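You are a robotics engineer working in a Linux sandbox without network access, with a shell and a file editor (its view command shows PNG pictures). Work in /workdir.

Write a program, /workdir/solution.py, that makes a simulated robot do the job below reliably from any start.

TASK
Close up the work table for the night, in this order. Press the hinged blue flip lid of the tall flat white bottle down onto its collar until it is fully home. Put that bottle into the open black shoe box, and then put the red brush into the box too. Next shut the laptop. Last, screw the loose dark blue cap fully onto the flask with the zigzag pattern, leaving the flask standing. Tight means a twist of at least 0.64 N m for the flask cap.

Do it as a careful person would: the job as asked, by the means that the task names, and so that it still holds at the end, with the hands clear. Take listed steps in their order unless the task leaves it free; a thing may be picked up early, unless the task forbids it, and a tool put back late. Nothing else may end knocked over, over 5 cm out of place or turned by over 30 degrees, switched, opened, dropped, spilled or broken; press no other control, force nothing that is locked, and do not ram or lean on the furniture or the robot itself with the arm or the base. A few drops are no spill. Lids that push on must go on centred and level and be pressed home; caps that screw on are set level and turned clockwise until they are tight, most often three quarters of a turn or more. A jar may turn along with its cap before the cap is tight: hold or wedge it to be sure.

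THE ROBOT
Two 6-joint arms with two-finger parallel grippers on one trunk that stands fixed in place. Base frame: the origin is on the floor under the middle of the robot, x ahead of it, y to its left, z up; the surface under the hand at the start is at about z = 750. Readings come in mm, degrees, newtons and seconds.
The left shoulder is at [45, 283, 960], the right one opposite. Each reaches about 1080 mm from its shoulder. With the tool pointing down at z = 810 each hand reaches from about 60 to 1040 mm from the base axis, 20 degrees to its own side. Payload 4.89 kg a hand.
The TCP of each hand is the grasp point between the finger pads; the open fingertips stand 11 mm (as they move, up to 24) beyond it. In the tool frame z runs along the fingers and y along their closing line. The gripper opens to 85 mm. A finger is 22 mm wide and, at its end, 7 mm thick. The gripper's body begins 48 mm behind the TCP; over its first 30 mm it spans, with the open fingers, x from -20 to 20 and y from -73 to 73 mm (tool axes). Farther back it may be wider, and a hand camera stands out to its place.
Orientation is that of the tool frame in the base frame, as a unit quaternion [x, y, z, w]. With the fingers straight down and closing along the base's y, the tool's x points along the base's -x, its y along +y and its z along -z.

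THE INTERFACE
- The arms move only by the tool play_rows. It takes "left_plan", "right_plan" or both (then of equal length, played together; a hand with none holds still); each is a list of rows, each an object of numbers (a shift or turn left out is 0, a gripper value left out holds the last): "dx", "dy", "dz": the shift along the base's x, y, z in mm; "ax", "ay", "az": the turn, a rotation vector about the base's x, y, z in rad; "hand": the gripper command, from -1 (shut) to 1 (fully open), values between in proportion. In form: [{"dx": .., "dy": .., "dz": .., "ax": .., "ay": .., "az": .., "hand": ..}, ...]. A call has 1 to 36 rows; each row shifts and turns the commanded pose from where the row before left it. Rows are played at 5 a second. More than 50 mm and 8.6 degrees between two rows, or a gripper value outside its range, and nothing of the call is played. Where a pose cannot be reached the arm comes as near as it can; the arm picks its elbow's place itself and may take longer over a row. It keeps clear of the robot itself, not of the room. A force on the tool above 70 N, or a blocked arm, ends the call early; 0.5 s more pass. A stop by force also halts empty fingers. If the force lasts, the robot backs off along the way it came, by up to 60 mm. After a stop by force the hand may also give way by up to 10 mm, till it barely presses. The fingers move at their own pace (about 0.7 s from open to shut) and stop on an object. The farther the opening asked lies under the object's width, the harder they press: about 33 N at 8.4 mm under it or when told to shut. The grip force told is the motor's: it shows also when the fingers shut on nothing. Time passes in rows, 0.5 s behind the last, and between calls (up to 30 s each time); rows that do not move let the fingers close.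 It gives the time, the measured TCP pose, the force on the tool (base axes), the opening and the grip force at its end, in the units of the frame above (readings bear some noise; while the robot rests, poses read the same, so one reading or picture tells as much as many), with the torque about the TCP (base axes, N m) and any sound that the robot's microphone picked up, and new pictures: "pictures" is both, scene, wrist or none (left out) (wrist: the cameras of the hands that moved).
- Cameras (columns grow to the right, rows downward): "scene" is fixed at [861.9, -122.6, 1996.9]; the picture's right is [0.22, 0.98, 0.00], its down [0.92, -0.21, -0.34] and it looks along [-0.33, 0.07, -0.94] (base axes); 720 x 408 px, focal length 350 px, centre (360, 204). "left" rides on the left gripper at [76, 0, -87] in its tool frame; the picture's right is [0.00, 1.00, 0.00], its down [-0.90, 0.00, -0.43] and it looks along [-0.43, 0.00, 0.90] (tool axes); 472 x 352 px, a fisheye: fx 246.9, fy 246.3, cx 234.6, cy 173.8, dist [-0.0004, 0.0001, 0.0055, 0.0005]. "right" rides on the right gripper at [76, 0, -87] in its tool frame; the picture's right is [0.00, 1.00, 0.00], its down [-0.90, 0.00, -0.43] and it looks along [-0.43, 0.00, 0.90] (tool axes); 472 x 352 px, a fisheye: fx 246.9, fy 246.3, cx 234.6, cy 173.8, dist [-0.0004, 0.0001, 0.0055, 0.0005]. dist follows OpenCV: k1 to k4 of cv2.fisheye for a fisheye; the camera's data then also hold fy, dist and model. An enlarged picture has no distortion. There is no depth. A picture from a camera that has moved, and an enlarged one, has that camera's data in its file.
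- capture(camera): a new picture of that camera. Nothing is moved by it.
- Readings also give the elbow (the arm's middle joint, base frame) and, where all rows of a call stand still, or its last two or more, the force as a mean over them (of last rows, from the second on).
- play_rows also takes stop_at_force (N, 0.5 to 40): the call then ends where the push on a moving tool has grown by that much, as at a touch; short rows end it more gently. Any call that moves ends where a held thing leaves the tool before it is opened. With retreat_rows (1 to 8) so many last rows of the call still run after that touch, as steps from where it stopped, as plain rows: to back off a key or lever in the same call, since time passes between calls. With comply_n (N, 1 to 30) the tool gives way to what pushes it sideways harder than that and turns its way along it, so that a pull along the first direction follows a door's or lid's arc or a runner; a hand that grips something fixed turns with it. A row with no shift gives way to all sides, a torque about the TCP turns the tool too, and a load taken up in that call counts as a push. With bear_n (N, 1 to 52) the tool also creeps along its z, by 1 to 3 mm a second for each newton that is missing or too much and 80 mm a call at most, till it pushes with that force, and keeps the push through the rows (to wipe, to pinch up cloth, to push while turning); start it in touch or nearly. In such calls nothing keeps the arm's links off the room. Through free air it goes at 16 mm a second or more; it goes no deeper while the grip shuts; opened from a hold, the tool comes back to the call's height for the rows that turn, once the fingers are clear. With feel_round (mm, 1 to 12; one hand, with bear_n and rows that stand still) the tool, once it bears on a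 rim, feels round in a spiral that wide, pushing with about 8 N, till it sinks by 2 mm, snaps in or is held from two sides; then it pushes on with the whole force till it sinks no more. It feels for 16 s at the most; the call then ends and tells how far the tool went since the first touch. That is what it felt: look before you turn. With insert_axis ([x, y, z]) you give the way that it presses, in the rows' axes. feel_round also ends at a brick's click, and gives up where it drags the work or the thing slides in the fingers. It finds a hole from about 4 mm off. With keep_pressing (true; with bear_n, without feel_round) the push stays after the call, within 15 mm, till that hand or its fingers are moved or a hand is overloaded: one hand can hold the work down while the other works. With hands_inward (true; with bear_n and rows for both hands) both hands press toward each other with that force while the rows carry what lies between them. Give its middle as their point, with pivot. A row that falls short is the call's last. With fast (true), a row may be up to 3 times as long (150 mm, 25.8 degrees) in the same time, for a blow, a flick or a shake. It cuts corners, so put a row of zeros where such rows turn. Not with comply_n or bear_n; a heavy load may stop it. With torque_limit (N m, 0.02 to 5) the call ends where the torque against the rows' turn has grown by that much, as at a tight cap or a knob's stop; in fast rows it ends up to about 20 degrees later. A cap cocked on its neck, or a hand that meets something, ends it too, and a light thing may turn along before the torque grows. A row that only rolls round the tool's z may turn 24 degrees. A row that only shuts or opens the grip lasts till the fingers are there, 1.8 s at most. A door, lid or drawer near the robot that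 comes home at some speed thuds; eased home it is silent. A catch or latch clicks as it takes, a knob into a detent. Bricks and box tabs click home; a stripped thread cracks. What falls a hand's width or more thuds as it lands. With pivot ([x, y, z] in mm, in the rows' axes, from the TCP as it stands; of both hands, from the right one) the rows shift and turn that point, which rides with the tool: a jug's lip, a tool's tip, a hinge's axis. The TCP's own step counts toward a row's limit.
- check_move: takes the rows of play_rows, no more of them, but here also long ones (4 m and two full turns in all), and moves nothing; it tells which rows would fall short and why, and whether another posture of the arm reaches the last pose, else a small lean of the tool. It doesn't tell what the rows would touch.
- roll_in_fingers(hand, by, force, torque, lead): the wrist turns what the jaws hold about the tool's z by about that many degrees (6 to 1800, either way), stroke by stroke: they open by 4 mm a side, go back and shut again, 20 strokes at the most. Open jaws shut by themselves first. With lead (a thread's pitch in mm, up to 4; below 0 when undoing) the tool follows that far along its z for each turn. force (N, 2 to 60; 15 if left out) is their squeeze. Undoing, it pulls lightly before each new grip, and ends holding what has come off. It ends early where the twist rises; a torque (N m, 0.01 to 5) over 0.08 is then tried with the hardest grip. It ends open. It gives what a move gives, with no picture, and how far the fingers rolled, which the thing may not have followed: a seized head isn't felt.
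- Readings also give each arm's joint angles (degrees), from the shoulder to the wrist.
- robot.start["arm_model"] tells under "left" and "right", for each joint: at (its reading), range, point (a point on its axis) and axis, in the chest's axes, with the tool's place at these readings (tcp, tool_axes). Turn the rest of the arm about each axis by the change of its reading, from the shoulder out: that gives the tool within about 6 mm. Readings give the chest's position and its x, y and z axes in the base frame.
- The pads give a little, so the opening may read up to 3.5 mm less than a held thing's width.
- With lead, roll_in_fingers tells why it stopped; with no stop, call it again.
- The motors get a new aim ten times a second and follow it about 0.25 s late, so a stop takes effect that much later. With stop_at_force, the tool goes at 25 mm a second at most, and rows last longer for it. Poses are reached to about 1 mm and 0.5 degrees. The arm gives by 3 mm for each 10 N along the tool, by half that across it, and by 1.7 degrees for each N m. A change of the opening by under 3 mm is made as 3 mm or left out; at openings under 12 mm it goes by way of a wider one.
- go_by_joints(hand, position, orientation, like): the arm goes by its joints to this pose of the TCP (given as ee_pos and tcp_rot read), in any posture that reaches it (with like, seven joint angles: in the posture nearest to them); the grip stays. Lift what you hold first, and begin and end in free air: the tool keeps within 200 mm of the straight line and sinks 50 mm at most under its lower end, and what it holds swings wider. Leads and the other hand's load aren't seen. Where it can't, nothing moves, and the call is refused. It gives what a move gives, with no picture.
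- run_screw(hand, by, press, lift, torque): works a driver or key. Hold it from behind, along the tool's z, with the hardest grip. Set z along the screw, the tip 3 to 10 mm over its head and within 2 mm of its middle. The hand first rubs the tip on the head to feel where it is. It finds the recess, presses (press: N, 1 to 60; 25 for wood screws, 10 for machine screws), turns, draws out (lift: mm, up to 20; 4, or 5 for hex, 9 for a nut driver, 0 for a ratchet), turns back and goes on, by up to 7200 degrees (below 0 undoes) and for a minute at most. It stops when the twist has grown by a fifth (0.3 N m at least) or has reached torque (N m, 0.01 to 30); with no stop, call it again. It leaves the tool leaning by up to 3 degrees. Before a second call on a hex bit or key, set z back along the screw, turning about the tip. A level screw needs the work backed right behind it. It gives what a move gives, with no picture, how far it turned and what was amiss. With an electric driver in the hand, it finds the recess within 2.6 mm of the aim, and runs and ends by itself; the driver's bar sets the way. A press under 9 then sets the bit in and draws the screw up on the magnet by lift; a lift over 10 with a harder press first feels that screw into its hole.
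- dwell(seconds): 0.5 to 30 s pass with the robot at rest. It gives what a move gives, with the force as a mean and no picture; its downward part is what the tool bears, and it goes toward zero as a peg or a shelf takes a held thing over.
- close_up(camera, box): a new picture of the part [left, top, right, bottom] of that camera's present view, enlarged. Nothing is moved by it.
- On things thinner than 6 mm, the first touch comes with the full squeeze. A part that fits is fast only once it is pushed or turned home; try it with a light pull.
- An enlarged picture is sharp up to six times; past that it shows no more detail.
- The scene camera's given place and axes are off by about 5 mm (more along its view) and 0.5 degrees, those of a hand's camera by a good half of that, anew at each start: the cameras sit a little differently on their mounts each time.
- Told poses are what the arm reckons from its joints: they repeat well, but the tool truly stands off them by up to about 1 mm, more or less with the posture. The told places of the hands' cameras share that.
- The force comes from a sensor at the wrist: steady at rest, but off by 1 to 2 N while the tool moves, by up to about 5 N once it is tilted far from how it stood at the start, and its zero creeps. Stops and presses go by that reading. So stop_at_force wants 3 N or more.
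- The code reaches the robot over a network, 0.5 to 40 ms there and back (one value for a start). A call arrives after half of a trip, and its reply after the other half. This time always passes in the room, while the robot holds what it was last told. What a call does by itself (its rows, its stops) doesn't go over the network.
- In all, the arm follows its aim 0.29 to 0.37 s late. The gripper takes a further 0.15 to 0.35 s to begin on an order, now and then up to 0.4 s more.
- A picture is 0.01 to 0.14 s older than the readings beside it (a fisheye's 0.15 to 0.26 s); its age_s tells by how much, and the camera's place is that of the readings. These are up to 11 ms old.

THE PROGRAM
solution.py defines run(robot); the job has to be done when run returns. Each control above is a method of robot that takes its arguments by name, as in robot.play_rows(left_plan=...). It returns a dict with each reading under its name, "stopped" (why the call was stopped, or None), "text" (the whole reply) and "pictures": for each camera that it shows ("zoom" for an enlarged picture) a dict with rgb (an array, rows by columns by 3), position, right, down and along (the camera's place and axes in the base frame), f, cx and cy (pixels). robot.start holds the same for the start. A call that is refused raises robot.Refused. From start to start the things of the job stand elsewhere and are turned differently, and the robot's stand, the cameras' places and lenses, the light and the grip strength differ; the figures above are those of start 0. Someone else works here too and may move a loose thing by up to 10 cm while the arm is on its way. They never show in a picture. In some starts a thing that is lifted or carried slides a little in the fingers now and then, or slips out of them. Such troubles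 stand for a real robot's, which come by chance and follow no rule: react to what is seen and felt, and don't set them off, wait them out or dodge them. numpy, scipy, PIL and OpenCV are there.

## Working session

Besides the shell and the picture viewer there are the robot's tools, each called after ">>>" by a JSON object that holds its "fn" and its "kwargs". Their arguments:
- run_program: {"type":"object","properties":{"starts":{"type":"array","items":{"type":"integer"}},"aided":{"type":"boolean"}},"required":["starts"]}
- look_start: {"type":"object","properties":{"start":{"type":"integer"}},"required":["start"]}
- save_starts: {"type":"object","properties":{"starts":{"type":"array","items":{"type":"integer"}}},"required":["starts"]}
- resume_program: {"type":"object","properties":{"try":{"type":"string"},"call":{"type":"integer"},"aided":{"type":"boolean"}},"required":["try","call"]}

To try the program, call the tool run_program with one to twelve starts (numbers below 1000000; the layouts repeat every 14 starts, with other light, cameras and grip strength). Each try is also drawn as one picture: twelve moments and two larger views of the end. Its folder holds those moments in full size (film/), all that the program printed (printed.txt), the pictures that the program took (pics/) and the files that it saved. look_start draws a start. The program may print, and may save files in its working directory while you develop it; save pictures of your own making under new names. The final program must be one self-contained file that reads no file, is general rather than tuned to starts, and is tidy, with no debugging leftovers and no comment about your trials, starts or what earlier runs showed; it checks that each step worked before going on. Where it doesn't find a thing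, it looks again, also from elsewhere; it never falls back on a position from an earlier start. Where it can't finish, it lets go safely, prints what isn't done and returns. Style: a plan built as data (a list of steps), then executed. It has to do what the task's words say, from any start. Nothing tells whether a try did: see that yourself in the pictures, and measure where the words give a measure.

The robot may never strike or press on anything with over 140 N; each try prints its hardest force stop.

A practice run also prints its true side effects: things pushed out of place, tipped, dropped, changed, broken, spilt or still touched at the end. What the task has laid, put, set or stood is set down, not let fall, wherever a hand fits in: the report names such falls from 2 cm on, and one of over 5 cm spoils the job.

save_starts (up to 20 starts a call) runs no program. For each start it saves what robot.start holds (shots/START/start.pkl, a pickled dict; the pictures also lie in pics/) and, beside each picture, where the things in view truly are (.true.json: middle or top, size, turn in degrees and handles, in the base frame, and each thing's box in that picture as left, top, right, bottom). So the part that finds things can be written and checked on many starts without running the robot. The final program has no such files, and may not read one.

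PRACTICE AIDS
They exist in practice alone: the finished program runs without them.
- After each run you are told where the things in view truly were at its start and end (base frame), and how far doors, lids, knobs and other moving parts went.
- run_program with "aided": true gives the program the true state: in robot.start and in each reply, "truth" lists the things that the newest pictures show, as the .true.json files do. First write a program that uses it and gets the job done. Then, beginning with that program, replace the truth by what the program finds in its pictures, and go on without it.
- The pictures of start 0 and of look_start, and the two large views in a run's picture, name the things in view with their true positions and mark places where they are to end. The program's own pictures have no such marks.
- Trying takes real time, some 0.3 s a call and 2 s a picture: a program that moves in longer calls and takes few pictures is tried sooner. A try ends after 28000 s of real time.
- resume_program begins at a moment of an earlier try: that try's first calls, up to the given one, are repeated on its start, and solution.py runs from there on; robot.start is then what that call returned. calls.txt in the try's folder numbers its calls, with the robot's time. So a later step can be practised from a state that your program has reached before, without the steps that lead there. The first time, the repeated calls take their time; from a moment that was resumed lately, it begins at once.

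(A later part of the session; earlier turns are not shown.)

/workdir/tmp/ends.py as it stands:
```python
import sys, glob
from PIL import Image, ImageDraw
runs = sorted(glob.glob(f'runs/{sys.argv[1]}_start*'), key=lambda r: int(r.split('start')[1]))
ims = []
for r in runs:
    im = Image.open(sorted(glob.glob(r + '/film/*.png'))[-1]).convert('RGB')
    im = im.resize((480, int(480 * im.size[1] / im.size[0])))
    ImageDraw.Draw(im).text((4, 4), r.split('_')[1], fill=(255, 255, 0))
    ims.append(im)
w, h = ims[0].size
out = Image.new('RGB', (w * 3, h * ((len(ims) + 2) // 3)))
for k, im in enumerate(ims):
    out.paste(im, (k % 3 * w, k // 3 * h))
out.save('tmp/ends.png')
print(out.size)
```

>>> {"fn": "run_program", "kwargs": {"starts": [172,173,174,175,176,177,178,179,180,181,182,183]}}

```text
start 172: the program ran to its end; ended at 653 s after 345 calls; force stops 0; side effects: none; picture: runs/066_start172/film.png
truly, at the start (base frame, mm): cream cleaner flip lid middle [431.0, 109.0, 974.0], turned to 110.0 degrees (shut 0.0, open 150.0); cream cleaner middle [431.0, 79.0, 853.0], turned -1.0 degrees; shoe box middle [429.0, 289.0, 808.0], turned 103.0 degrees; red sole brush middle [676.0, 59.0, 770.0], turned 78.0 degrees; laptop lid middle [728.0, 318.0, 866.0], turned to 111.0 degrees (shut 0.0, open 111.0); zigzag-patterned flask middle [436.0, -89.0, 850.0], turned -26.0 degrees; foam cleaner pump middle [646.0, 127.0, 908.0], slid to -0.0 (shut 0.0, open 13.0); pump collar middle [650.0, 129.0, 823.0], turned -60.0 degrees; foam cleaner bottle middle [650.0, 129.0, 812.0], turned -60.0 degrees
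truly, at the end (base frame, mm): cream cleaner flip lid middle [406.0, 385.0, 964.0], turned to -0.0 degrees (shut 0.0, open 150.0); cream cleaner middle [406.0, 385.0, 857.0], turned 13.0 degrees; shoe box middle [429.0, 289.0, 808.0], turned 103.0 degrees; red sole brush middle [435.0, 251.0, 774.0], turned -167.0 degrees; laptop lid middle [873.0, 278.0, 771.0], turned to -0.0 degrees (shut 0.0, open 111.0); zigzag-patterned flask middle [440.0, -92.0, 850.0], turned -37.0 degrees
truly, parts that move: cream cleaner flip lid turns from 0 (shut) to 150 (open) degrees: 110 at the start, -0 to 110 on the way, -0 at the end; laptop lid turns from 0 (shut) to 111 (open) degrees: 111 at the start, -0 to 111 on the way, -0 at the end; foam cleaner pump slides from 0 (shut) to 13 (open) mm: -0 at the start, -0 to -0 on the way, -0 at the end; tongue of the black right trainer turns from 0 (shut) to 50 (open) degrees: -0 at the start, -0 to -0 on the way, -0 at the end; tongue of the black left trainer turns from 0 (shut) to 50 (open) degrees: -0 at the start, -0 to -0 on the way, -0 at the end; laptop grave key slides from 0 (shut) to 2 (open) mm: -0 at the start, -0 to -0 on the way, -0 at the end; laptop one key slides from 0 (shut) to 2 (open) mm: -0 at the start, -0 to -0 on the way, -0 at the end; laptop tab key slides from 0 (shut) to 2 (open) mm: -0 at the start, -0 to -0 on the way, -0 at the end
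1. find the things on the table
2. press the bottle's flip lid home
  the flip lid was pressed down to -0.3 mm from home
3. put the bottle into the box
4. put the brush into the box
5. shut the laptop
  the laptop's lid was pressed down to +1.7 mm from shut
6. screw the cap onto the flask
  the cap met a twist of 0.76 N m after 364 degrees
7. take the hands clear
Done.

start 173: the program ran to its end; ended at 750 s after 379 calls; force stops 0; side effects: none; picture: runs/066_start173/film.png
truly, at the start (base frame, mm): cream cleaner flip lid middle [389.0, -5.0, 974.0], turned to 110.0 degrees (shut 0.0, open 150.0); cream cleaner middle [415.0, 11.0, 853.0], turned 121.0 degrees; shoe box middle [397.0, 332.0, 808.0], turned -172.0 degrees; red sole brush middle [676.0, 9.0, 770.0], turned 78.0 degrees; laptop lid middle [728.0, 268.0, 866.0], turned to 111.0 degrees (shut 0.0, open 111.0); zigzag-patterned flask middle [376.0, -235.0, 850.0], turned -119.0 degrees; foam cleaner pump middle [646.0, 77.0, 908.0], slid to -0.0 (shut 0.0, open 13.0); steel bowl middle [687.0, -144.0, 798.0], turned 90.0 degrees; pump collar middle [650.0, 79.0, 823.0], turned -60.0 degrees; narrow detail brush middle [682.0, -327.0, 755.0], turned 107.0 degrees; foam cleaner bottle middle [650.0, 79.0, 812.0], turned -60.0 degrees; flask cap middle [450.0, -350.0, 761.0], turned 90.0 degrees; stiff nylon shoe brush middle [675.0, -408.0, 768.0], turned 99.0 degrees; tongue of the black right trainer middle [928.0, -169.0, 838.0], turned to -0.0 degrees (shut 0.0, open 50.0)
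truly, at the end (base frame, mm): cream cleaner flip lid middle [298.0, 318.0, 964.0], turned to -0.0 degrees (shut 0.0, open 150.0); cream cleaner middle [298.0, 318.0, 857.0], turned 98.0 degrees; shoe box middle [397.0, 332.0, 808.0], turned -172.0 degrees; red sole brush middle [434.0, 338.0, 774.0], turned 98.0 degrees; laptop lid middle [873.0, 228.0, 771.0], turned to -0.0 degrees (shut 0.0, open 111.0); zigzag-patterned flask middle [376.0, -235.0, 850.0], turned -120.0 degrees
truly, parts that move: cream cleaner flip lid turns from 0 (shut) to 150 (open) degrees: 110 at the start, -0 to 110 on the way, -0 at the end; laptop lid turns from 0 (shut) to 111 (open) degrees: 111 at the start, -0 to 111 on the way, -0 at the end; foam cleaner pump slides from 0 (shut) to 13 (open) mm: -0 at the start, -0 to -0 on the way, -0 at the end; tongue of the black right trainer turns from 0 (shut) to 50 (open) degrees: -0 at the start, -0 to -0 on the way, -0 at the end; tongue of the black left trainer turns from 0 (shut) to 50 (open) degrees: -0 at the start, -0 to -0 on the way, -0 at the end; laptop grave key slides from 0 (shut) to 2 (open) mm: -0 at the start, -0 to -0 on the way, -0 at the end; laptop one key slides from 0 (shut) to 2 (open) mm: -0 at the start, -0 to -0 on the way, -0 at the end; laptop two key slides from 0 (shut) to 2 (open) mm: -0 at the start, -0 to -0 on the way, -0 at the end
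1. find the things on the table
2. press the bottle's flip lid home
  the flip lid was pressed down to +0.4 mm from home
3. put the bottle into the box
4. put the brush into the box
  the brush is no longer where it was
5. shut the laptop
  the laptop's lid was pressed down to +2.2 mm from shut
6. screw the cap onto the flask
  the cap met a twist of 0.92 N m after 350 degrees
7. take the hands clear
Done.

start 174: the program ran to its end; ended at 921 s after 466 calls; force stops 0; side effects: none; picture: runs/066_start174/film.png
truly, at the start (base frame, mm): cream cleaner flip lid middle [504.0, -11.0, 974.0], turned to 110.0 degrees (shut 0.0, open 150.0); cream cleaner middle [534.0, -11.0, 853.0], turned 90.0 degrees; shoe box middle [596.0, 355.0, 808.0], turned 90.0 degrees; red sole brush middle [676.0, -41.0, 770.0], turned 78.0 degrees; laptop lid middle [728.0, 218.0, 866.0], turned to 111.0 degrees (shut 0.0, open 111.0); zigzag-patterned flask middle [392.0, -107.0, 850.0], turned -31.0 degrees; foam cleaner pump middle [646.0, 27.0, 908.0], slid to -0.0 (shut 0.0, open 13.0); pump collar middle [650.0, 29.0, 823.0], turned -60.0 degrees
truly, at the end (base frame, mm): cream cleaner flip lid middle [595.0, 457.0, 964.0], turned to -0.0 degrees (shut 0.0, open 150.0); cream cleaner middle [595.0, 457.0, 857.0], turned -2.0 degrees; shoe box middle [596.0, 355.0, 808.0], turned 90.0 degrees; red sole brush middle [597.0, 308.0, 774.0], turned 180.0 degrees; laptop lid middle [873.0, 178.0, 771.0], turned to -0.0 degrees (shut 0.0, open 111.0); zigzag-patterned flask middle [389.0, -107.0, 850.0], turned -34.0 degrees
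truly, parts that move: cream cleaner flip lid turns from 0 (shut) to 150 (open) degrees: 110 at the start, -0 to 110 on the way, -0 at the end; laptop lid turns from 0 (shut) to 111 (open) degrees: 111 at the start, -0 to 111 on the way, -0 at the end; foam cleaner pump slides from 0 (shut) to 13 (open) mm: -0 at the start, -0 to -0 on the way, -0 at the end; laptop tab key slides from 0 (shut) to 2 (open) mm: -0 at the start, -0 to -0 on the way, -0 at the end; laptop caps key slides from 0 (shut) to 2 (open) mm: -0 at the start, -0 to -0 on the way, -0 at the end; laptop shift key slides from 0 (shut) to 2 (open) mm: -0 at the start, -0 to -0 on the way, -0 at the end; laptop one key slides from 0 (shut) to 2 (open) mm: -0 at the start, -0 to -0 on the way, -0 at the end; laptop two key slides from 0 (shut) to 2 (open) mm: -0 at the start, -0 to -0 on the way, -0 at the end
1. find the things on the table
2. press the bottle's flip lid home
  the flip lid was pressed down to +0.2 mm from home
3. put the bottle into the box
4. put the brush into the box
  the brush is no longer where it was
5. shut the laptop
  the laptop's lid was pressed down to +1.9 mm from shut
6. screw the cap onto the flask
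  the cap slipped out of the fingers
  the cap met a twist of 0.92 N m after 354 degrees
7. take the hands clear
Done.

start 175: the program ran to its end; ended at 626 s after 343 calls; force stops 0; side effects: none; picture: runs/066_start175/film.png
truly, at the start (base frame, mm): cream cleaner flip lid middle [309.0, 92.0, 974.0], turned to 110.0 degrees (shut 0.0, open 150.0); cream cleaner middle [339.0, 94.0, 853.0], turned 93.0 degrees; shoe box middle [398.0, 338.0, 808.0], turned -44.0 degrees; red sole brush middle [676.0, 9.0, 770.0], turned 78.0 degrees; laptop lid middle [728.0, 268.0, 866.0], turned to 111.0 degrees (shut 0.0, open 111.0); zigzag-patterned flask middle [470.0, -91.0, 850.0], turned -54.0 degrees; foam cleaner pump middle [646.0, 77.0, 908.0], slid to -0.0 (shut 0.0, open 13.0); pump collar middle [650.0, 79.0, 823.0], turned -60.0 degrees; foam cleaner bottle middle [650.0, 79.0, 812.0], turned -60.0 degrees; steel bowl middle [687.0, -144.0, 798.0], turned 90.0 degrees
truly, at the end (base frame, mm): cream cleaner flip lid middle [323.0, 408.0, 964.0], turned to -0.0 degrees (shut 0.0, open 150.0); cream cleaner middle [323.0, 407.0, 857.0], turned -134.0 degrees; shoe box middle [398.0, 338.0, 808.0], turned -44.0 degrees; red sole brush middle [432.0, 306.0, 774.0], turned -134.0 degrees; laptop lid middle [873.0, 228.0, 771.0], turned to -0.0 degrees (shut 0.0, open 111.0); zigzag-patterned flask middle [469.0, -91.0, 850.0], turned -64.0 degrees
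truly, parts that move: cream cleaner flip lid turns from 0 (shut) to 150 (open) degrees: 110 at the start, -0 to 110 on the way, -0 at the end; laptop lid turns from 0 (shut) to 111 (open) degrees: 111 at the start, -0 to 111 on the way, -0 at the end; foam cleaner pump slides from 0 (shut) to 13 (open) mm: -0 at the start, -0 to -0 on the way, -0 at the end; tongue of the black right trainer turns from 0 (shut) to 50 (open) degrees: -0 at the start, -0 to -0 on the way, -0 at the end; tongue of the black left trainer turns from 0 (shut) to 50 (open) degrees: -0 at the start, -0 to -0 on the way, -0 at the end; laptop esc key slides from 0 (shut) to 2 (open) mm: -0 at the start, -0 to -0 on the way, -0 at the end; laptop f one key slides from 0 (shut) to 2 (open) mm: -0 at the start, -0 to -0 on the way, -0 at the end; laptop f two key slides from 0 (shut) to 2 (open) mm: -0 at the start, -0 to -0 on the way, -0 at the end
1. find the things on the table
2. press the bottle's flip lid home
  the flip lid was pressed down to +0.1 mm from home
3. put the bottle into the box
4. put the brush into the box
5. shut the laptop
  the laptop's lid was pressed down to +1.6 mm from shut
6. screw the cap onto the flask
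  the cap met a twist of 0.76 N m after 362 degrees
7. take the hands clear
Done.

start 176: the program ran to its end; ended at 685 s after 339 calls; force stops 0; side effects: none; picture: runs/066_start176/film.png
truly, at the start (base frame, mm): cream cleaner flip lid middle [545.0, -30.0, 974.0], turned to 110.0 degrees (shut 0.0, open 150.0); cream cleaner middle [570.0, -13.0, 853.0], turned 123.0 degrees; shoe box middle [538.0, 328.0, 808.0], turned 130.0 degrees; red sole brush middle [726.0, 9.0, 770.0], turned 78.0 degrees; laptop lid middle [778.0, 268.0, 866.0], turned to 111.0 degrees (shut 0.0, open 111.0); zigzag-patterned flask middle [434.0, -146.0, 850.0], turned -143.0 degrees; foam cleaner pump middle [696.0, 77.0, 908.0], slid to -0.0 (shut 0.0, open 13.0); pump collar middle [700.0, 79.0, 823.0], turned -60.0 degrees; flask cap middle [500.0, -350.0, 761.0], turned 90.0 degrees; steel bowl middle [737.0, -144.0, 798.0], turned 90.0 degrees; foam cleaner bottle middle [700.0, 79.0, 812.0], turned -60.0 degrees
truly, at the end (base frame, mm): cream cleaner flip lid middle [473.0, 403.0, 964.0], turned to -0.0 degrees (shut 0.0, open 150.0); cream cleaner middle [473.0, 404.0, 857.0], turned 39.0 degrees; shoe box middle [538.0, 328.0, 808.0], turned 130.0 degrees; red sole brush middle [570.0, 290.0, 774.0], turned -140.0 degrees; laptop lid middle [923.0, 228.0, 771.0], turned to -0.0 degrees (shut 0.0, open 111.0); zigzag-patterned flask middle [434.0, -146.0, 850.0], turned -153.0 degrees
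truly, parts that move: cream cleaner flip lid turns from 0 (shut) to 150 (open) degrees: 110 at the start, -0 to 110 on the way, -0 at the end; laptop lid turns from 0 (shut) to 111 (open) degrees: 111 at the start, -0 to 111 on the way, -0 at the end; foam cleaner pump slides from 0 (shut) to 13 (open) mm: -0 at the start, -0 to -0 on the way, -0 at the end; laptop tab key slides from 0 (shut) to 2 (open) mm: -0 at the start, -0 to -0 on the way, -0 at the end; laptop caps key slides from 0 (shut) to 2 (open) mm: -0 at the start, -0 to -0 on the way, -0 at the end; laptop shift key slides from 0 (shut) to 2 (open) mm: -0 at the start, -0 to -0 on the way, -0 at the end; laptop ctrl key slides from 0 (shut) to 2 (open) mm: -0 at the start, -0 to -0 on the way, -0 at the end; laptop space key slides from 0 (shut) to 2 (open) mm: -0 at the start, -0 to -0 on the way, -0 at the end
1. find the things on the table
2. press the bottle's flip lid home
  the flip lid was pressed down to +0.1 mm from home
3. put the bottle into the box
4. put the brush into the box
5. shut the laptop
  the laptop's lid was pressed down to +1.5 mm from shut
6. screw the cap onto the flask
  the cap met a twist of 0.92 N m after 360 degrees
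7. take the hands clear
Done.

start 177: the program ran to its end; ended at 621 s after 340 calls; force stops 0; side effects: none; picture: runs/066_start177/film.png
truly, at the start (base frame, mm): cream cleaner flip lid middle [325.0, 116.0, 974.0], turned to 110.0 degrees (shut 0.0, open 150.0); cream cleaner middle [296.0, 125.0, 853.0], turned -107.0 degrees; shoe box middle [529.0, 395.0, 808.0], turned 167.0 degrees; red sole brush middle [676.0, 59.0, 770.0], turned 78.0 degrees; laptop lid middle [728.0, 318.0, 866.0], turned to 111.0 degrees (shut 0.0, open 111.0); zigzag-patterned flask middle [474.0, -95.0, 850.0], turned -126.0 degrees; foam cleaner pump middle [646.0, 127.0, 908.0], slid to -0.0 (shut 0.0, open 13.0); steel bowl middle [687.0, -94.0, 798.0], turned 90.0 degrees; pump collar middle [650.0, 129.0, 823.0], turned -60.0 degrees; flask cap middle [450.0, -300.0, 761.0], turned 90.0 degrees; narrow detail brush middle [682.0, -277.0, 755.0], turned 107.0 degrees; foam cleaner bottle middle [650.0, 129.0, 812.0], turned -60.0 degrees
truly, at the end (base frame, mm): cream cleaner flip lid middle [438.0, 430.0, 964.0], turned to -0.0 degrees (shut 0.0, open 150.0); cream cleaner middle [438.0, 431.0, 857.0], turned 78.0 degrees; shoe box middle [529.0, 395.0, 808.0], turned 167.0 degrees; red sole brush middle [567.0, 385.0, 774.0], turned -103.0 degrees; laptop lid middle [873.0, 278.0, 771.0], turned to -0.0 degrees (shut 0.0, open 111.0); zigzag-patterned flask middle [472.0, -95.0, 850.0], turned -132.0 degrees
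truly, parts that move: cream cleaner flip lid turns from 0 (shut) to 150 (open) degrees: 110 at the start, -0 to 110 on the way, -0 at the end; laptop lid turns from 0 (shut) to 111 (open) degrees: 111 at the start, -0 to 111 on the way, -0 at the end; foam cleaner pump slides from 0 (shut) to 13 (open) mm: -0 at the start, -0 to -0 on the way, -0 at the end; tongue of the black right trainer turns from 0 (shut) to 50 (open) degrees: -0 at the start, -0 to -0 on the way, -0 at the end; tongue of the black left trainer turns from 0 (shut) to 50 (open) degrees: -0 at the start, -0 to -0 on the way, -0 at the end; laptop grave key slides from 0 (shut) to 2 (open) mm: -0 at the start, -0 to -0 on the way, -0 at the end; laptop one key slides from 0 (shut) to 2 (open) mm: -0 at the start, -0 to -0 on the way, -0 at the end; laptop tab key slides from 0 (shut) to 2 (open) mm: -0 at the start, -0 to -0 on the way, -0 at the end
1. find the things on the table
2. press the bottle's flip lid home
  the flip lid was pressed down to +0.2 mm from home
3. put the bottle into the box
4. put the brush into the box
5. shut the laptop
  the laptop's lid was pressed down to +1.3 mm from shut
6. screw the cap onto the flask
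  the cap met a twist of 0.76 N m after 354 degrees
7. take the hands clear
Done.

start 178: the program ran to its end; ended at 664 s after 346 calls; force stops 0; side effects: none; picture: runs/066_start178/film.png
truly, at the start (base frame, mm): cream cleaner flip lid middle [373.0, -214.0, 974.0], turned to 110.0 degrees (shut 0.0, open 150.0); cream cleaner middle [343.0, -220.0, 853.0], turned -78.0 degrees; shoe box middle [428.0, 386.0, 808.0], turned -39.0 degrees; red sole brush middle [676.0, 9.0, 770.0], turned 78.0 degrees; laptop lid middle [728.0, 268.0, 866.0], turned to 111.0 degrees (shut 0.0, open 111.0); zigzag-patterned flask middle [434.0, -89.0, 850.0], turned -152.0 degrees; foam cleaner pump middle [646.0, 77.0, 908.0], slid to -0.0 (shut 0.0, open 13.0); pump collar middle [650.0, 79.0, 823.0], turned -60.0 degrees; flask cap middle [450.0, -350.0, 761.0], turned 90.0 degrees; steel bowl middle [687.0, -144.0, 798.0], turned 90.0 degrees
truly, at the end (base frame, mm): cream cleaner flip lid middle [349.0, 450.0, 964.0], turned to -0.0 degrees (shut 0.0, open 150.0); cream cleaner middle [349.0, 449.0, 857.0], turned -129.0 degrees; shoe box middle [428.0, 386.0, 808.0], turned -39.0 degrees; red sole brush middle [457.0, 362.0, 774.0], turned 51.0 degrees; laptop lid middle [873.0, 228.0, 771.0], turned to -0.0 degrees (shut 0.0, open 111.0); zigzag-patterned flask middle [434.0, -88.0, 850.0], turned -157.0 degrees
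truly, parts that move: cream cleaner flip lid turns from 0 (shut) to 150 (open) degrees: 110 at the start, -0 to 110 on the way, -0 at the end; laptop lid turns from 0 (shut) to 111 (open) degrees: 111 at the start, -0 to 111 on the way, -0 at the end; foam cleaner pump slides from 0 (shut) to 13 (open) mm: -0 at the start, -0 to -0 on the way, -0 at the end; laptop grave key slides from 0 (shut) to 2 (open) mm: -0 at the start, -0 to -0 on the way, -0 at the end; laptop one key slides from 0 (shut) to 2 (open) mm: -0 at the start, -0 to -0 on the way, -0 at the end; laptop f three key slides from 0 (shut) to 2 (open) mm: -0 at the start, -0 to -0 on the way, -0 at the end; laptop two key slides from 0 (shut) to 2 (open) mm: -0 at the start, -0 to -0 on the way, -0 at the end; laptop f four key slides from 0 (shut) to 2 (open) mm: -0 at the start, -0 to -0 on the way, -0 at the end
1. find the things on the table
2. press the bottle's flip lid home
  the flip lid was pressed down to +0.1 mm from home
3. put the bottle into the box
4. put the brush into the box
5. shut the laptop
  the laptop's lid was pressed down to +2.2 mm from shut
6. screw the cap onto the flask
  the cap met a twist of 0.76 N m after 355 degrees
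7. take the hands clear
Done.

start 179: the program ran to its end; ended at 695 s after 361 calls; force stops 0; side effects: none; picture: runs/066_start179/film.png
truly, at the start (base frame, mm): cream cleaner flip lid middle [481.0, -114.0, 974.0], turned to 110.0 degrees (shut 0.0, open 150.0); cream cleaner middle [463.0, -139.0, 853.0], turned -36.0 degrees; shoe box middle [497.0, 350.0, 808.0], turned -56.0 degrees; red sole brush middle [618.0, 124.0, 770.0], turned 97.0 degrees; laptop lid middle [778.0, 218.0, 866.0], turned to 111.0 degrees (shut 0.0, open 111.0); zigzag-patterned flask middle [467.0, -489.0, 850.0], turned -102.0 degrees; foam cleaner pump middle [696.0, 27.0, 908.0], slid to -0.0 (shut 0.0, open 13.0); flask cap middle [500.0, -400.0, 761.0], turned 90.0 degrees; pump collar middle [700.0, 29.0, 823.0], turned -60.0 degrees
truly, at the end (base frame, mm): cream cleaner flip lid middle [556.0, 269.0, 964.0], turned to -0.0 degrees (shut 0.0, open 150.0); cream cleaner middle [555.0, 270.0, 857.0], turned 35.0 degrees; shoe box middle [497.0, 350.0, 808.0], turned -56.0 degrees; red sole brush middle [469.0, 394.0, 774.0], turned 34.0 degrees; laptop lid middle [923.0, 178.0, 771.0], turned to -0.0 degrees (shut 0.0, open 111.0); zigzag-patterned flask middle [466.0, -488.0, 850.0], turned -112.0 degrees; flask cap middle [466.0, -488.0, 962.0], turned -25.0 degrees
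truly, parts that move: cream cleaner flip lid turns from 0 (shut) to 150 (open) degrees: 110 at the start, -0 to 110 on the way, -0 at the end; laptop lid turns from 0 (shut) to 111 (open) degrees: 111 at the start, -0 to 111 on the way, -0 at the end; foam cleaner pump slides from 0 (shut) to 13 (open) mm: -0 at the start, -0 to -0 on the way, -0 at the end; laptop tab key slides from 0 (shut) to 2 (open) mm: -0 at the start, -0 to -0 on the way, -0 at the end; laptop caps key slides from 0 (shut) to 2 (open) mm: -0 at the start, -0 to -0 on the way, -0 at the end; laptop shift key slides from 0 (shut) to 2 (open) mm: -0 at the start, -0 to -0 on the way, -0 at the end; laptop space key slides from 0 (shut) to 2 (open) mm: -0 at the start, -0 to -0 on the way, -0 at the end; laptop two key slides from 0 (shut) to 2 (open) mm: -0 at the start, -0 to -0 on the way, -0 at the end
1. find the things on the table
2. press the bottle's flip lid home
  the flip lid was pressed down to +0.1 mm from home
3. put the bottle into the box
4. put the brush into the box
5. shut the laptop
  the laptop's lid was pressed down to +1.9 mm from shut
6. screw the cap onto the flask
  the cap met a twist of 0.76 N m after 357 degrees
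7. take the hands clear
Done.

start 180: the program ran to its end; ended at 658 s after 343 calls; force stops 0; side effects: none; picture: runs/066_start180/film.png
truly, at the start (base frame, mm): cream cleaner flip lid middle [328.0, -4.0, 974.0], turned to 110.0 degrees (shut 0.0, open 150.0); cream cleaner middle [345.0, 21.0, 853.0], turned 146.0 degrees; shoe box middle [505.0, 381.0, 808.0], turned 146.0 degrees; red sole brush middle [676.0, 9.0, 770.0], turned 78.0 degrees; laptop lid middle [728.0, 268.0, 866.0], turned to 111.0 degrees (shut 0.0, open 111.0); zigzag-patterned flask middle [515.0, -148.0, 850.0], turned 91.0 degrees; foam cleaner pump middle [646.0, 77.0, 908.0], slid to -0.0 (shut 0.0, open 13.0); pump collar middle [650.0, 79.0, 823.0], turned -60.0 degrees; steel bowl middle [687.0, -144.0, 798.0], turned 90.0 degrees; foam cleaner bottle middle [650.0, 79.0, 812.0], turned -60.0 degrees; laptop f twelve key middle [829.0, 338.0, 765.0], slid to -0.0 (shut 0.0, open 2.0); laptop del key middle [834.0, 356.0, 765.0], slid to -0.0 (shut 0.0, open 2.0); laptop f eleven key middle [824.0, 320.0, 765.0], slid to -0.0 (shut 0.0, open 2.0); laptop power key middle [839.0, 374.0, 765.0], slid to -0.0 (shut 0.0, open 2.0); laptop f ten key middle [819.0, 301.0, 765.0], slid to -0.0 (shut 0.0, open 2.0); laptop f nine key middle [814.0, 283.0, 765.0], slid to -0.0 (shut 0.0, open 2.0)
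truly, at the end (base frame, mm): cream cleaner flip lid middle [423.0, 435.0, 964.0], turned to -0.0 degrees (shut 0.0, open 150.0); cream cleaner middle [423.0, 435.0, 857.0], turned -123.0 degrees; shoe box middle [505.0, 381.0, 808.0], turned 146.0 degrees; red sole brush middle [541.0, 355.0, 774.0], turned -124.0 degrees; laptop lid middle [873.0, 228.0, 771.0], turned to -0.0 degrees (shut 0.0, open 111.0); zigzag-patterned flask middle [515.0, -148.0, 850.0], turned 88.0 degrees
truly, parts that move: cream cleaner flip lid turns from 0 (shut) to 150 (open) degrees: 110 at the start, -0 to 110 on the way, -0 at the end; laptop lid turns from 0 (shut) to 111 (open) degrees: 111 at the start, -0 to 111 on the way, -0 at the end; foam cleaner pump slides from 0 (shut) to 13 (open) mm: -0 at the start, -0 to -0 on the way, -0 at the end; laptop f twelve key slides from 0 (shut) to 2 (open) mm: -0 at the start, -0 to -0 on the way, -0 at the end; laptop del key slides from 0 (shut) to 2 (open) mm: -0 at the start, -0 to -0 on the way, -0 at the end; laptop f eleven key slides from 0 (shut) to 2 (open) mm: -0 at the start, -0 to -0 on the way, -0 at the end; laptop power key slides from 0 (shut) to 2 (open) mm: -0 at the start, -0 to -0 on the way, -0 at the end; laptop f ten key slides from 0 (shut) to 2 (open) mm: -0 at the start, -0 to -0 on the way, -0 at the end
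1. find the things on the table
2. press the bottle's flip lid home
  the flip lid was pressed down to -0.2 mm from home
3. put the bottle into the box
4. put the brush into the box
5. shut the laptop
  the laptop's lid was pressed down to +1.2 mm from shut
6. screw the cap onto the flask
  the cap met a twist of 0.92 N m after 352 degrees
7. take the hands clear
Done.

start 181: the program ran to its end; ended at 672 s after 341 calls; force stops 0; side effects: none; picture: runs/066_start181/film.png
truly, at the start (base frame, mm): cream cleaner flip lid middle [512.0, 210.0, 974.0], turned to 110.0 degrees (shut 0.0, open 150.0); cream cleaner middle [508.0, 180.0, 853.0], turned -7.0 degrees; shoe box middle [472.0, 423.0, 808.0], turned 159.0 degrees; red sole brush middle [726.0, 9.0, 770.0], turned 78.0 degrees; laptop lid middle [778.0, 268.0, 866.0], turned to 111.0 degrees (shut 0.0, open 111.0); zigzag-patterned flask middle [497.0, -146.0, 850.0], turned -86.0 degrees; foam cleaner pump middle [696.0, 77.0, 908.0], slid to -0.0 (shut 0.0, open 13.0); pump collar middle [700.0, 79.0, 823.0], turned -60.0 degrees; foam cleaner bottle middle [700.0, 79.0, 812.0], turned -60.0 degrees
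truly, at the end (base frame, mm): cream cleaner flip lid middle [378.0, 460.0, 964.0], turned to -0.0 degrees (shut 0.0, open 150.0); cream cleaner middle [378.0, 460.0, 857.0], turned 71.0 degrees; shoe box middle [472.0, 423.0, 808.0], turned 159.0 degrees; red sole brush middle [517.0, 405.0, 774.0], turned -111.0 degrees; laptop lid middle [923.0, 228.0, 771.0], turned to -0.0 degrees (shut 0.0, open 111.0); zigzag-patterned flask middle [496.0, -146.0, 850.0], turned -90.0 degrees
truly, parts that move: cream cleaner flip lid turns from 0 (shut) to 150 (open) degrees: 110 at the start, -0 to 110 on the way, -0 at the end; laptop lid turns from 0 (shut) to 111 (open) degrees: 111 at the start, -0 to 111 on the way, -0 at the end; foam cleaner pump slides from 0 (shut) to 13 (open) mm: -0 at the start, -0 to -0 on the way, -0 at the end; tongue of the black right trainer turns from 0 (shut) to 50 (open) degrees: -0 at the start, -0 to -0 on the way, -0 at the end; tongue of the black left trainer turns from 0 (shut) to 50 (open) degrees: -0 at the start, -0 to -0 on the way, -0 at the end; laptop f one key slides from 0 (shut) to 2 (open) mm: -0 at the start, -0 to -0 on the way, -0 at the end; laptop f two key slides from 0 (shut) to 2 (open) mm: -0 at the start, -0 to -0 on the way, -0 at the end; laptop grave key slides from 0 (shut) to 2 (open) mm: -0 at the start, -0 to -0 on the way, -0 at the end
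1. find the things on the table
2. press the bottle's flip lid home
  the flip lid was pressed down to +0.5 mm from home
3. put the bottle into the box
4. put the brush into the box
5. shut the laptop
  the laptop's lid was pressed down to +2.5 mm from shut
6. screw the cap onto the flask
  the cap met a twist of 0.76 N m after 355 degrees
7. take the hands clear
Done.

start 182: the program ran to its end; ended at 686 s after 364 calls; force stops 0; side effects: none; picture: runs/066_start182/film.png
truly, at the start (base frame, mm): cream cleaner flip lid middle [360.0, 52.0, 974.0], turned to 110.0 degrees (shut 0.0, open 150.0); cream cleaner middle [385.0, 35.0, 853.0], turned 56.0 degrees; shoe box middle [456.0, 375.0, 808.0], turned -173.0 degrees; red sole brush middle [726.0, 9.0, 770.0], turned 78.0 degrees; laptop lid middle [778.0, 268.0, 866.0], turned to 111.0 degrees (shut 0.0, open 111.0); zigzag-patterned flask middle [522.0, -465.0, 850.0], turned 49.0 degrees; foam cleaner pump middle [696.0, 77.0, 908.0], slid to -0.0 (shut 0.0, open 13.0); flask cap middle [500.0, -350.0, 761.0], turned 90.0 degrees; steel bowl middle [737.0, -144.0, 798.0], turned 90.0 degrees
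truly, at the end (base frame, mm): cream cleaner flip lid middle [355.0, 364.0, 964.0], turned to -0.0 degrees (shut 0.0, open 150.0); cream cleaner middle [356.0, 364.0, 857.0], turned -85.0 degrees; shoe box middle [456.0, 375.0, 808.0], turned -174.0 degrees; red sole brush middle [495.0, 380.0, 774.0], turned -84.0 degrees; laptop lid middle [923.0, 228.0, 771.0], turned to -0.0 degrees (shut 0.0, open 111.0); zigzag-patterned flask middle [522.0, -462.0, 850.0], turned 42.0 degrees; flask cap middle [522.0, -462.0, 962.0], turned -52.0 degrees
truly, parts that move: cream cleaner flip lid turns from 0 (shut) to 150 (open) degrees: 110 at the start, -0 to 110 on the way, -0 at the end; laptop lid turns from 0 (shut) to 111 (open) degrees: 111 at the start, -0 to 111 on the way, -0 at the end; foam cleaner pump slides from 0 (shut) to 13 (open) mm: -0 at the start, -0 to -0 on the way, -0 at the end; tongue of the black right trainer turns from 0 (shut) to 50 (open) degrees: -0 at the start, -0 to -0 on the way, -0 at the end; tongue of the black left trainer turns from 0 (shut) to 50 (open) degrees: -0 at the start, -0 to -0 on the way, -0 at the end; laptop one key slides from 0 (shut) to 2 (open) mm: -0 at the start, -0 to -0 on the way, -0 at the end; laptop three key slides from 0 (shut) to 2 (open) mm: -0 at the start, -0 to -0 on the way, -0 at the end; laptop tab key slides from 0 (shut) to 2 (open) mm: -0 at the start, -0 to -0 on the way, -0 at the end
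1. find the things on the table
2. press the bottle's flip lid home
  the flip lid was pressed down to -0.1 mm from home
3. put the bottle into the box
4. put the brush into the box
5. shut the laptop
  the laptop's lid was pressed down to -0.4 mm from shut
6. screw the cap onto the flask
  the cap met a twist of 0.76 N m after 356 degrees
7. take the hands clear
Done.

start 183: the program ran to its end; ended at 732 s after 358 calls; force stops 0; side effects: none; picture: runs/066_start183/film.png
truly, at the start (base frame, mm): cream cleaner flip lid middle [514.0, 150.0, 974.0], turned to 110.0 degrees (shut 0.0, open 150.0); cream cleaner middle [543.0, 141.0, 853.0], turned 74.0 degrees; shoe box middle [435.0, 434.0, 808.0], turned -165.0 degrees; red sole brush middle [676.0, 9.0, 770.0], turned 78.0 degrees; laptop lid middle [728.0, 268.0, 866.0], turned to 111.0 degrees (shut 0.0, open 111.0); zigzag-patterned flask middle [453.0, -151.0, 850.0], turned 52.0 degrees; foam cleaner pump middle [646.0, 77.0, 908.0], slid to -0.0 (shut 0.0, open 13.0); pump collar middle [650.0, 79.0, 823.0], turned -60.0 degrees; steel bowl middle [687.0, -144.0, 798.0], turned 90.0 degrees; foam cleaner bottle middle [650.0, 79.0, 812.0], turned -60.0 degrees
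truly, at the end (base frame, mm): cream cleaner flip lid middle [532.0, 460.0, 964.0], turned to -0.0 degrees (shut 0.0, open 150.0); cream cleaner middle [532.0, 460.0, 857.0], turned 104.0 degrees; shoe box middle [435.0, 434.0, 808.0], turned -165.0 degrees; red sole brush middle [400.0, 424.0, 774.0], turned -75.0 degrees; laptop lid middle [873.0, 228.0, 771.0], turned to -0.0 degrees (shut 0.0, open 111.0); zigzag-patterned flask middle [453.0, -152.0, 850.0], turned 50.0 degrees
truly, parts that move: cream cleaner flip lid turns from 0 (shut) to 150 (open) degrees: 110 at the start, -0 to 110 on the way, -0 at the end; laptop lid turns from 0 (shut) to 111 (open) degrees: 111 at the start, -0 to 111 on the way, -0 at the end; foam cleaner pump slides from 0 (shut) to 13 (open) mm: -0 at the start, -0 to -0 on the way, -0 at the end; tongue of the black right trainer turns from 0 (shut) to 50 (open) degrees: -0 at the start, -0 to -0 on the way, -0 at the end; tongue of the black left trainer turns from 0 (shut) to 50 (open) degrees: -0 at the start, -0 to -0 on the way, -0 at the end; laptop esc key slides from 0 (shut) to 2 (open) mm: -0 at the start, -0 to -0 on the way, -0 at the end; laptop f one key slides from 0 (shut) to 2 (open) mm: -0 at the start, -0 to -0 on the way, -0 at the end; laptop f two key slides from 0 (shut) to 2 (open) mm: -0 at the start, -0 to -0 on the way, -0 at the end
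1. find the things on the table
2. press the bottle's flip lid home
  the flip lid was pressed down to +0.3 mm from home
3. put the bottle into the box
4. put the brush into the box
  the brush is no longer where it was
5. shut the laptop
  the laptop's lid was pressed down to +3.6 mm from shut
6. screw the cap onto the flask
  the cap met a twist of 0.92 N m after 354 degrees
7. take the hands clear
Done.
```

```bash
cd /workdir; python3 tmp/ends.py 066
```

```text
(1440, 1200)
```

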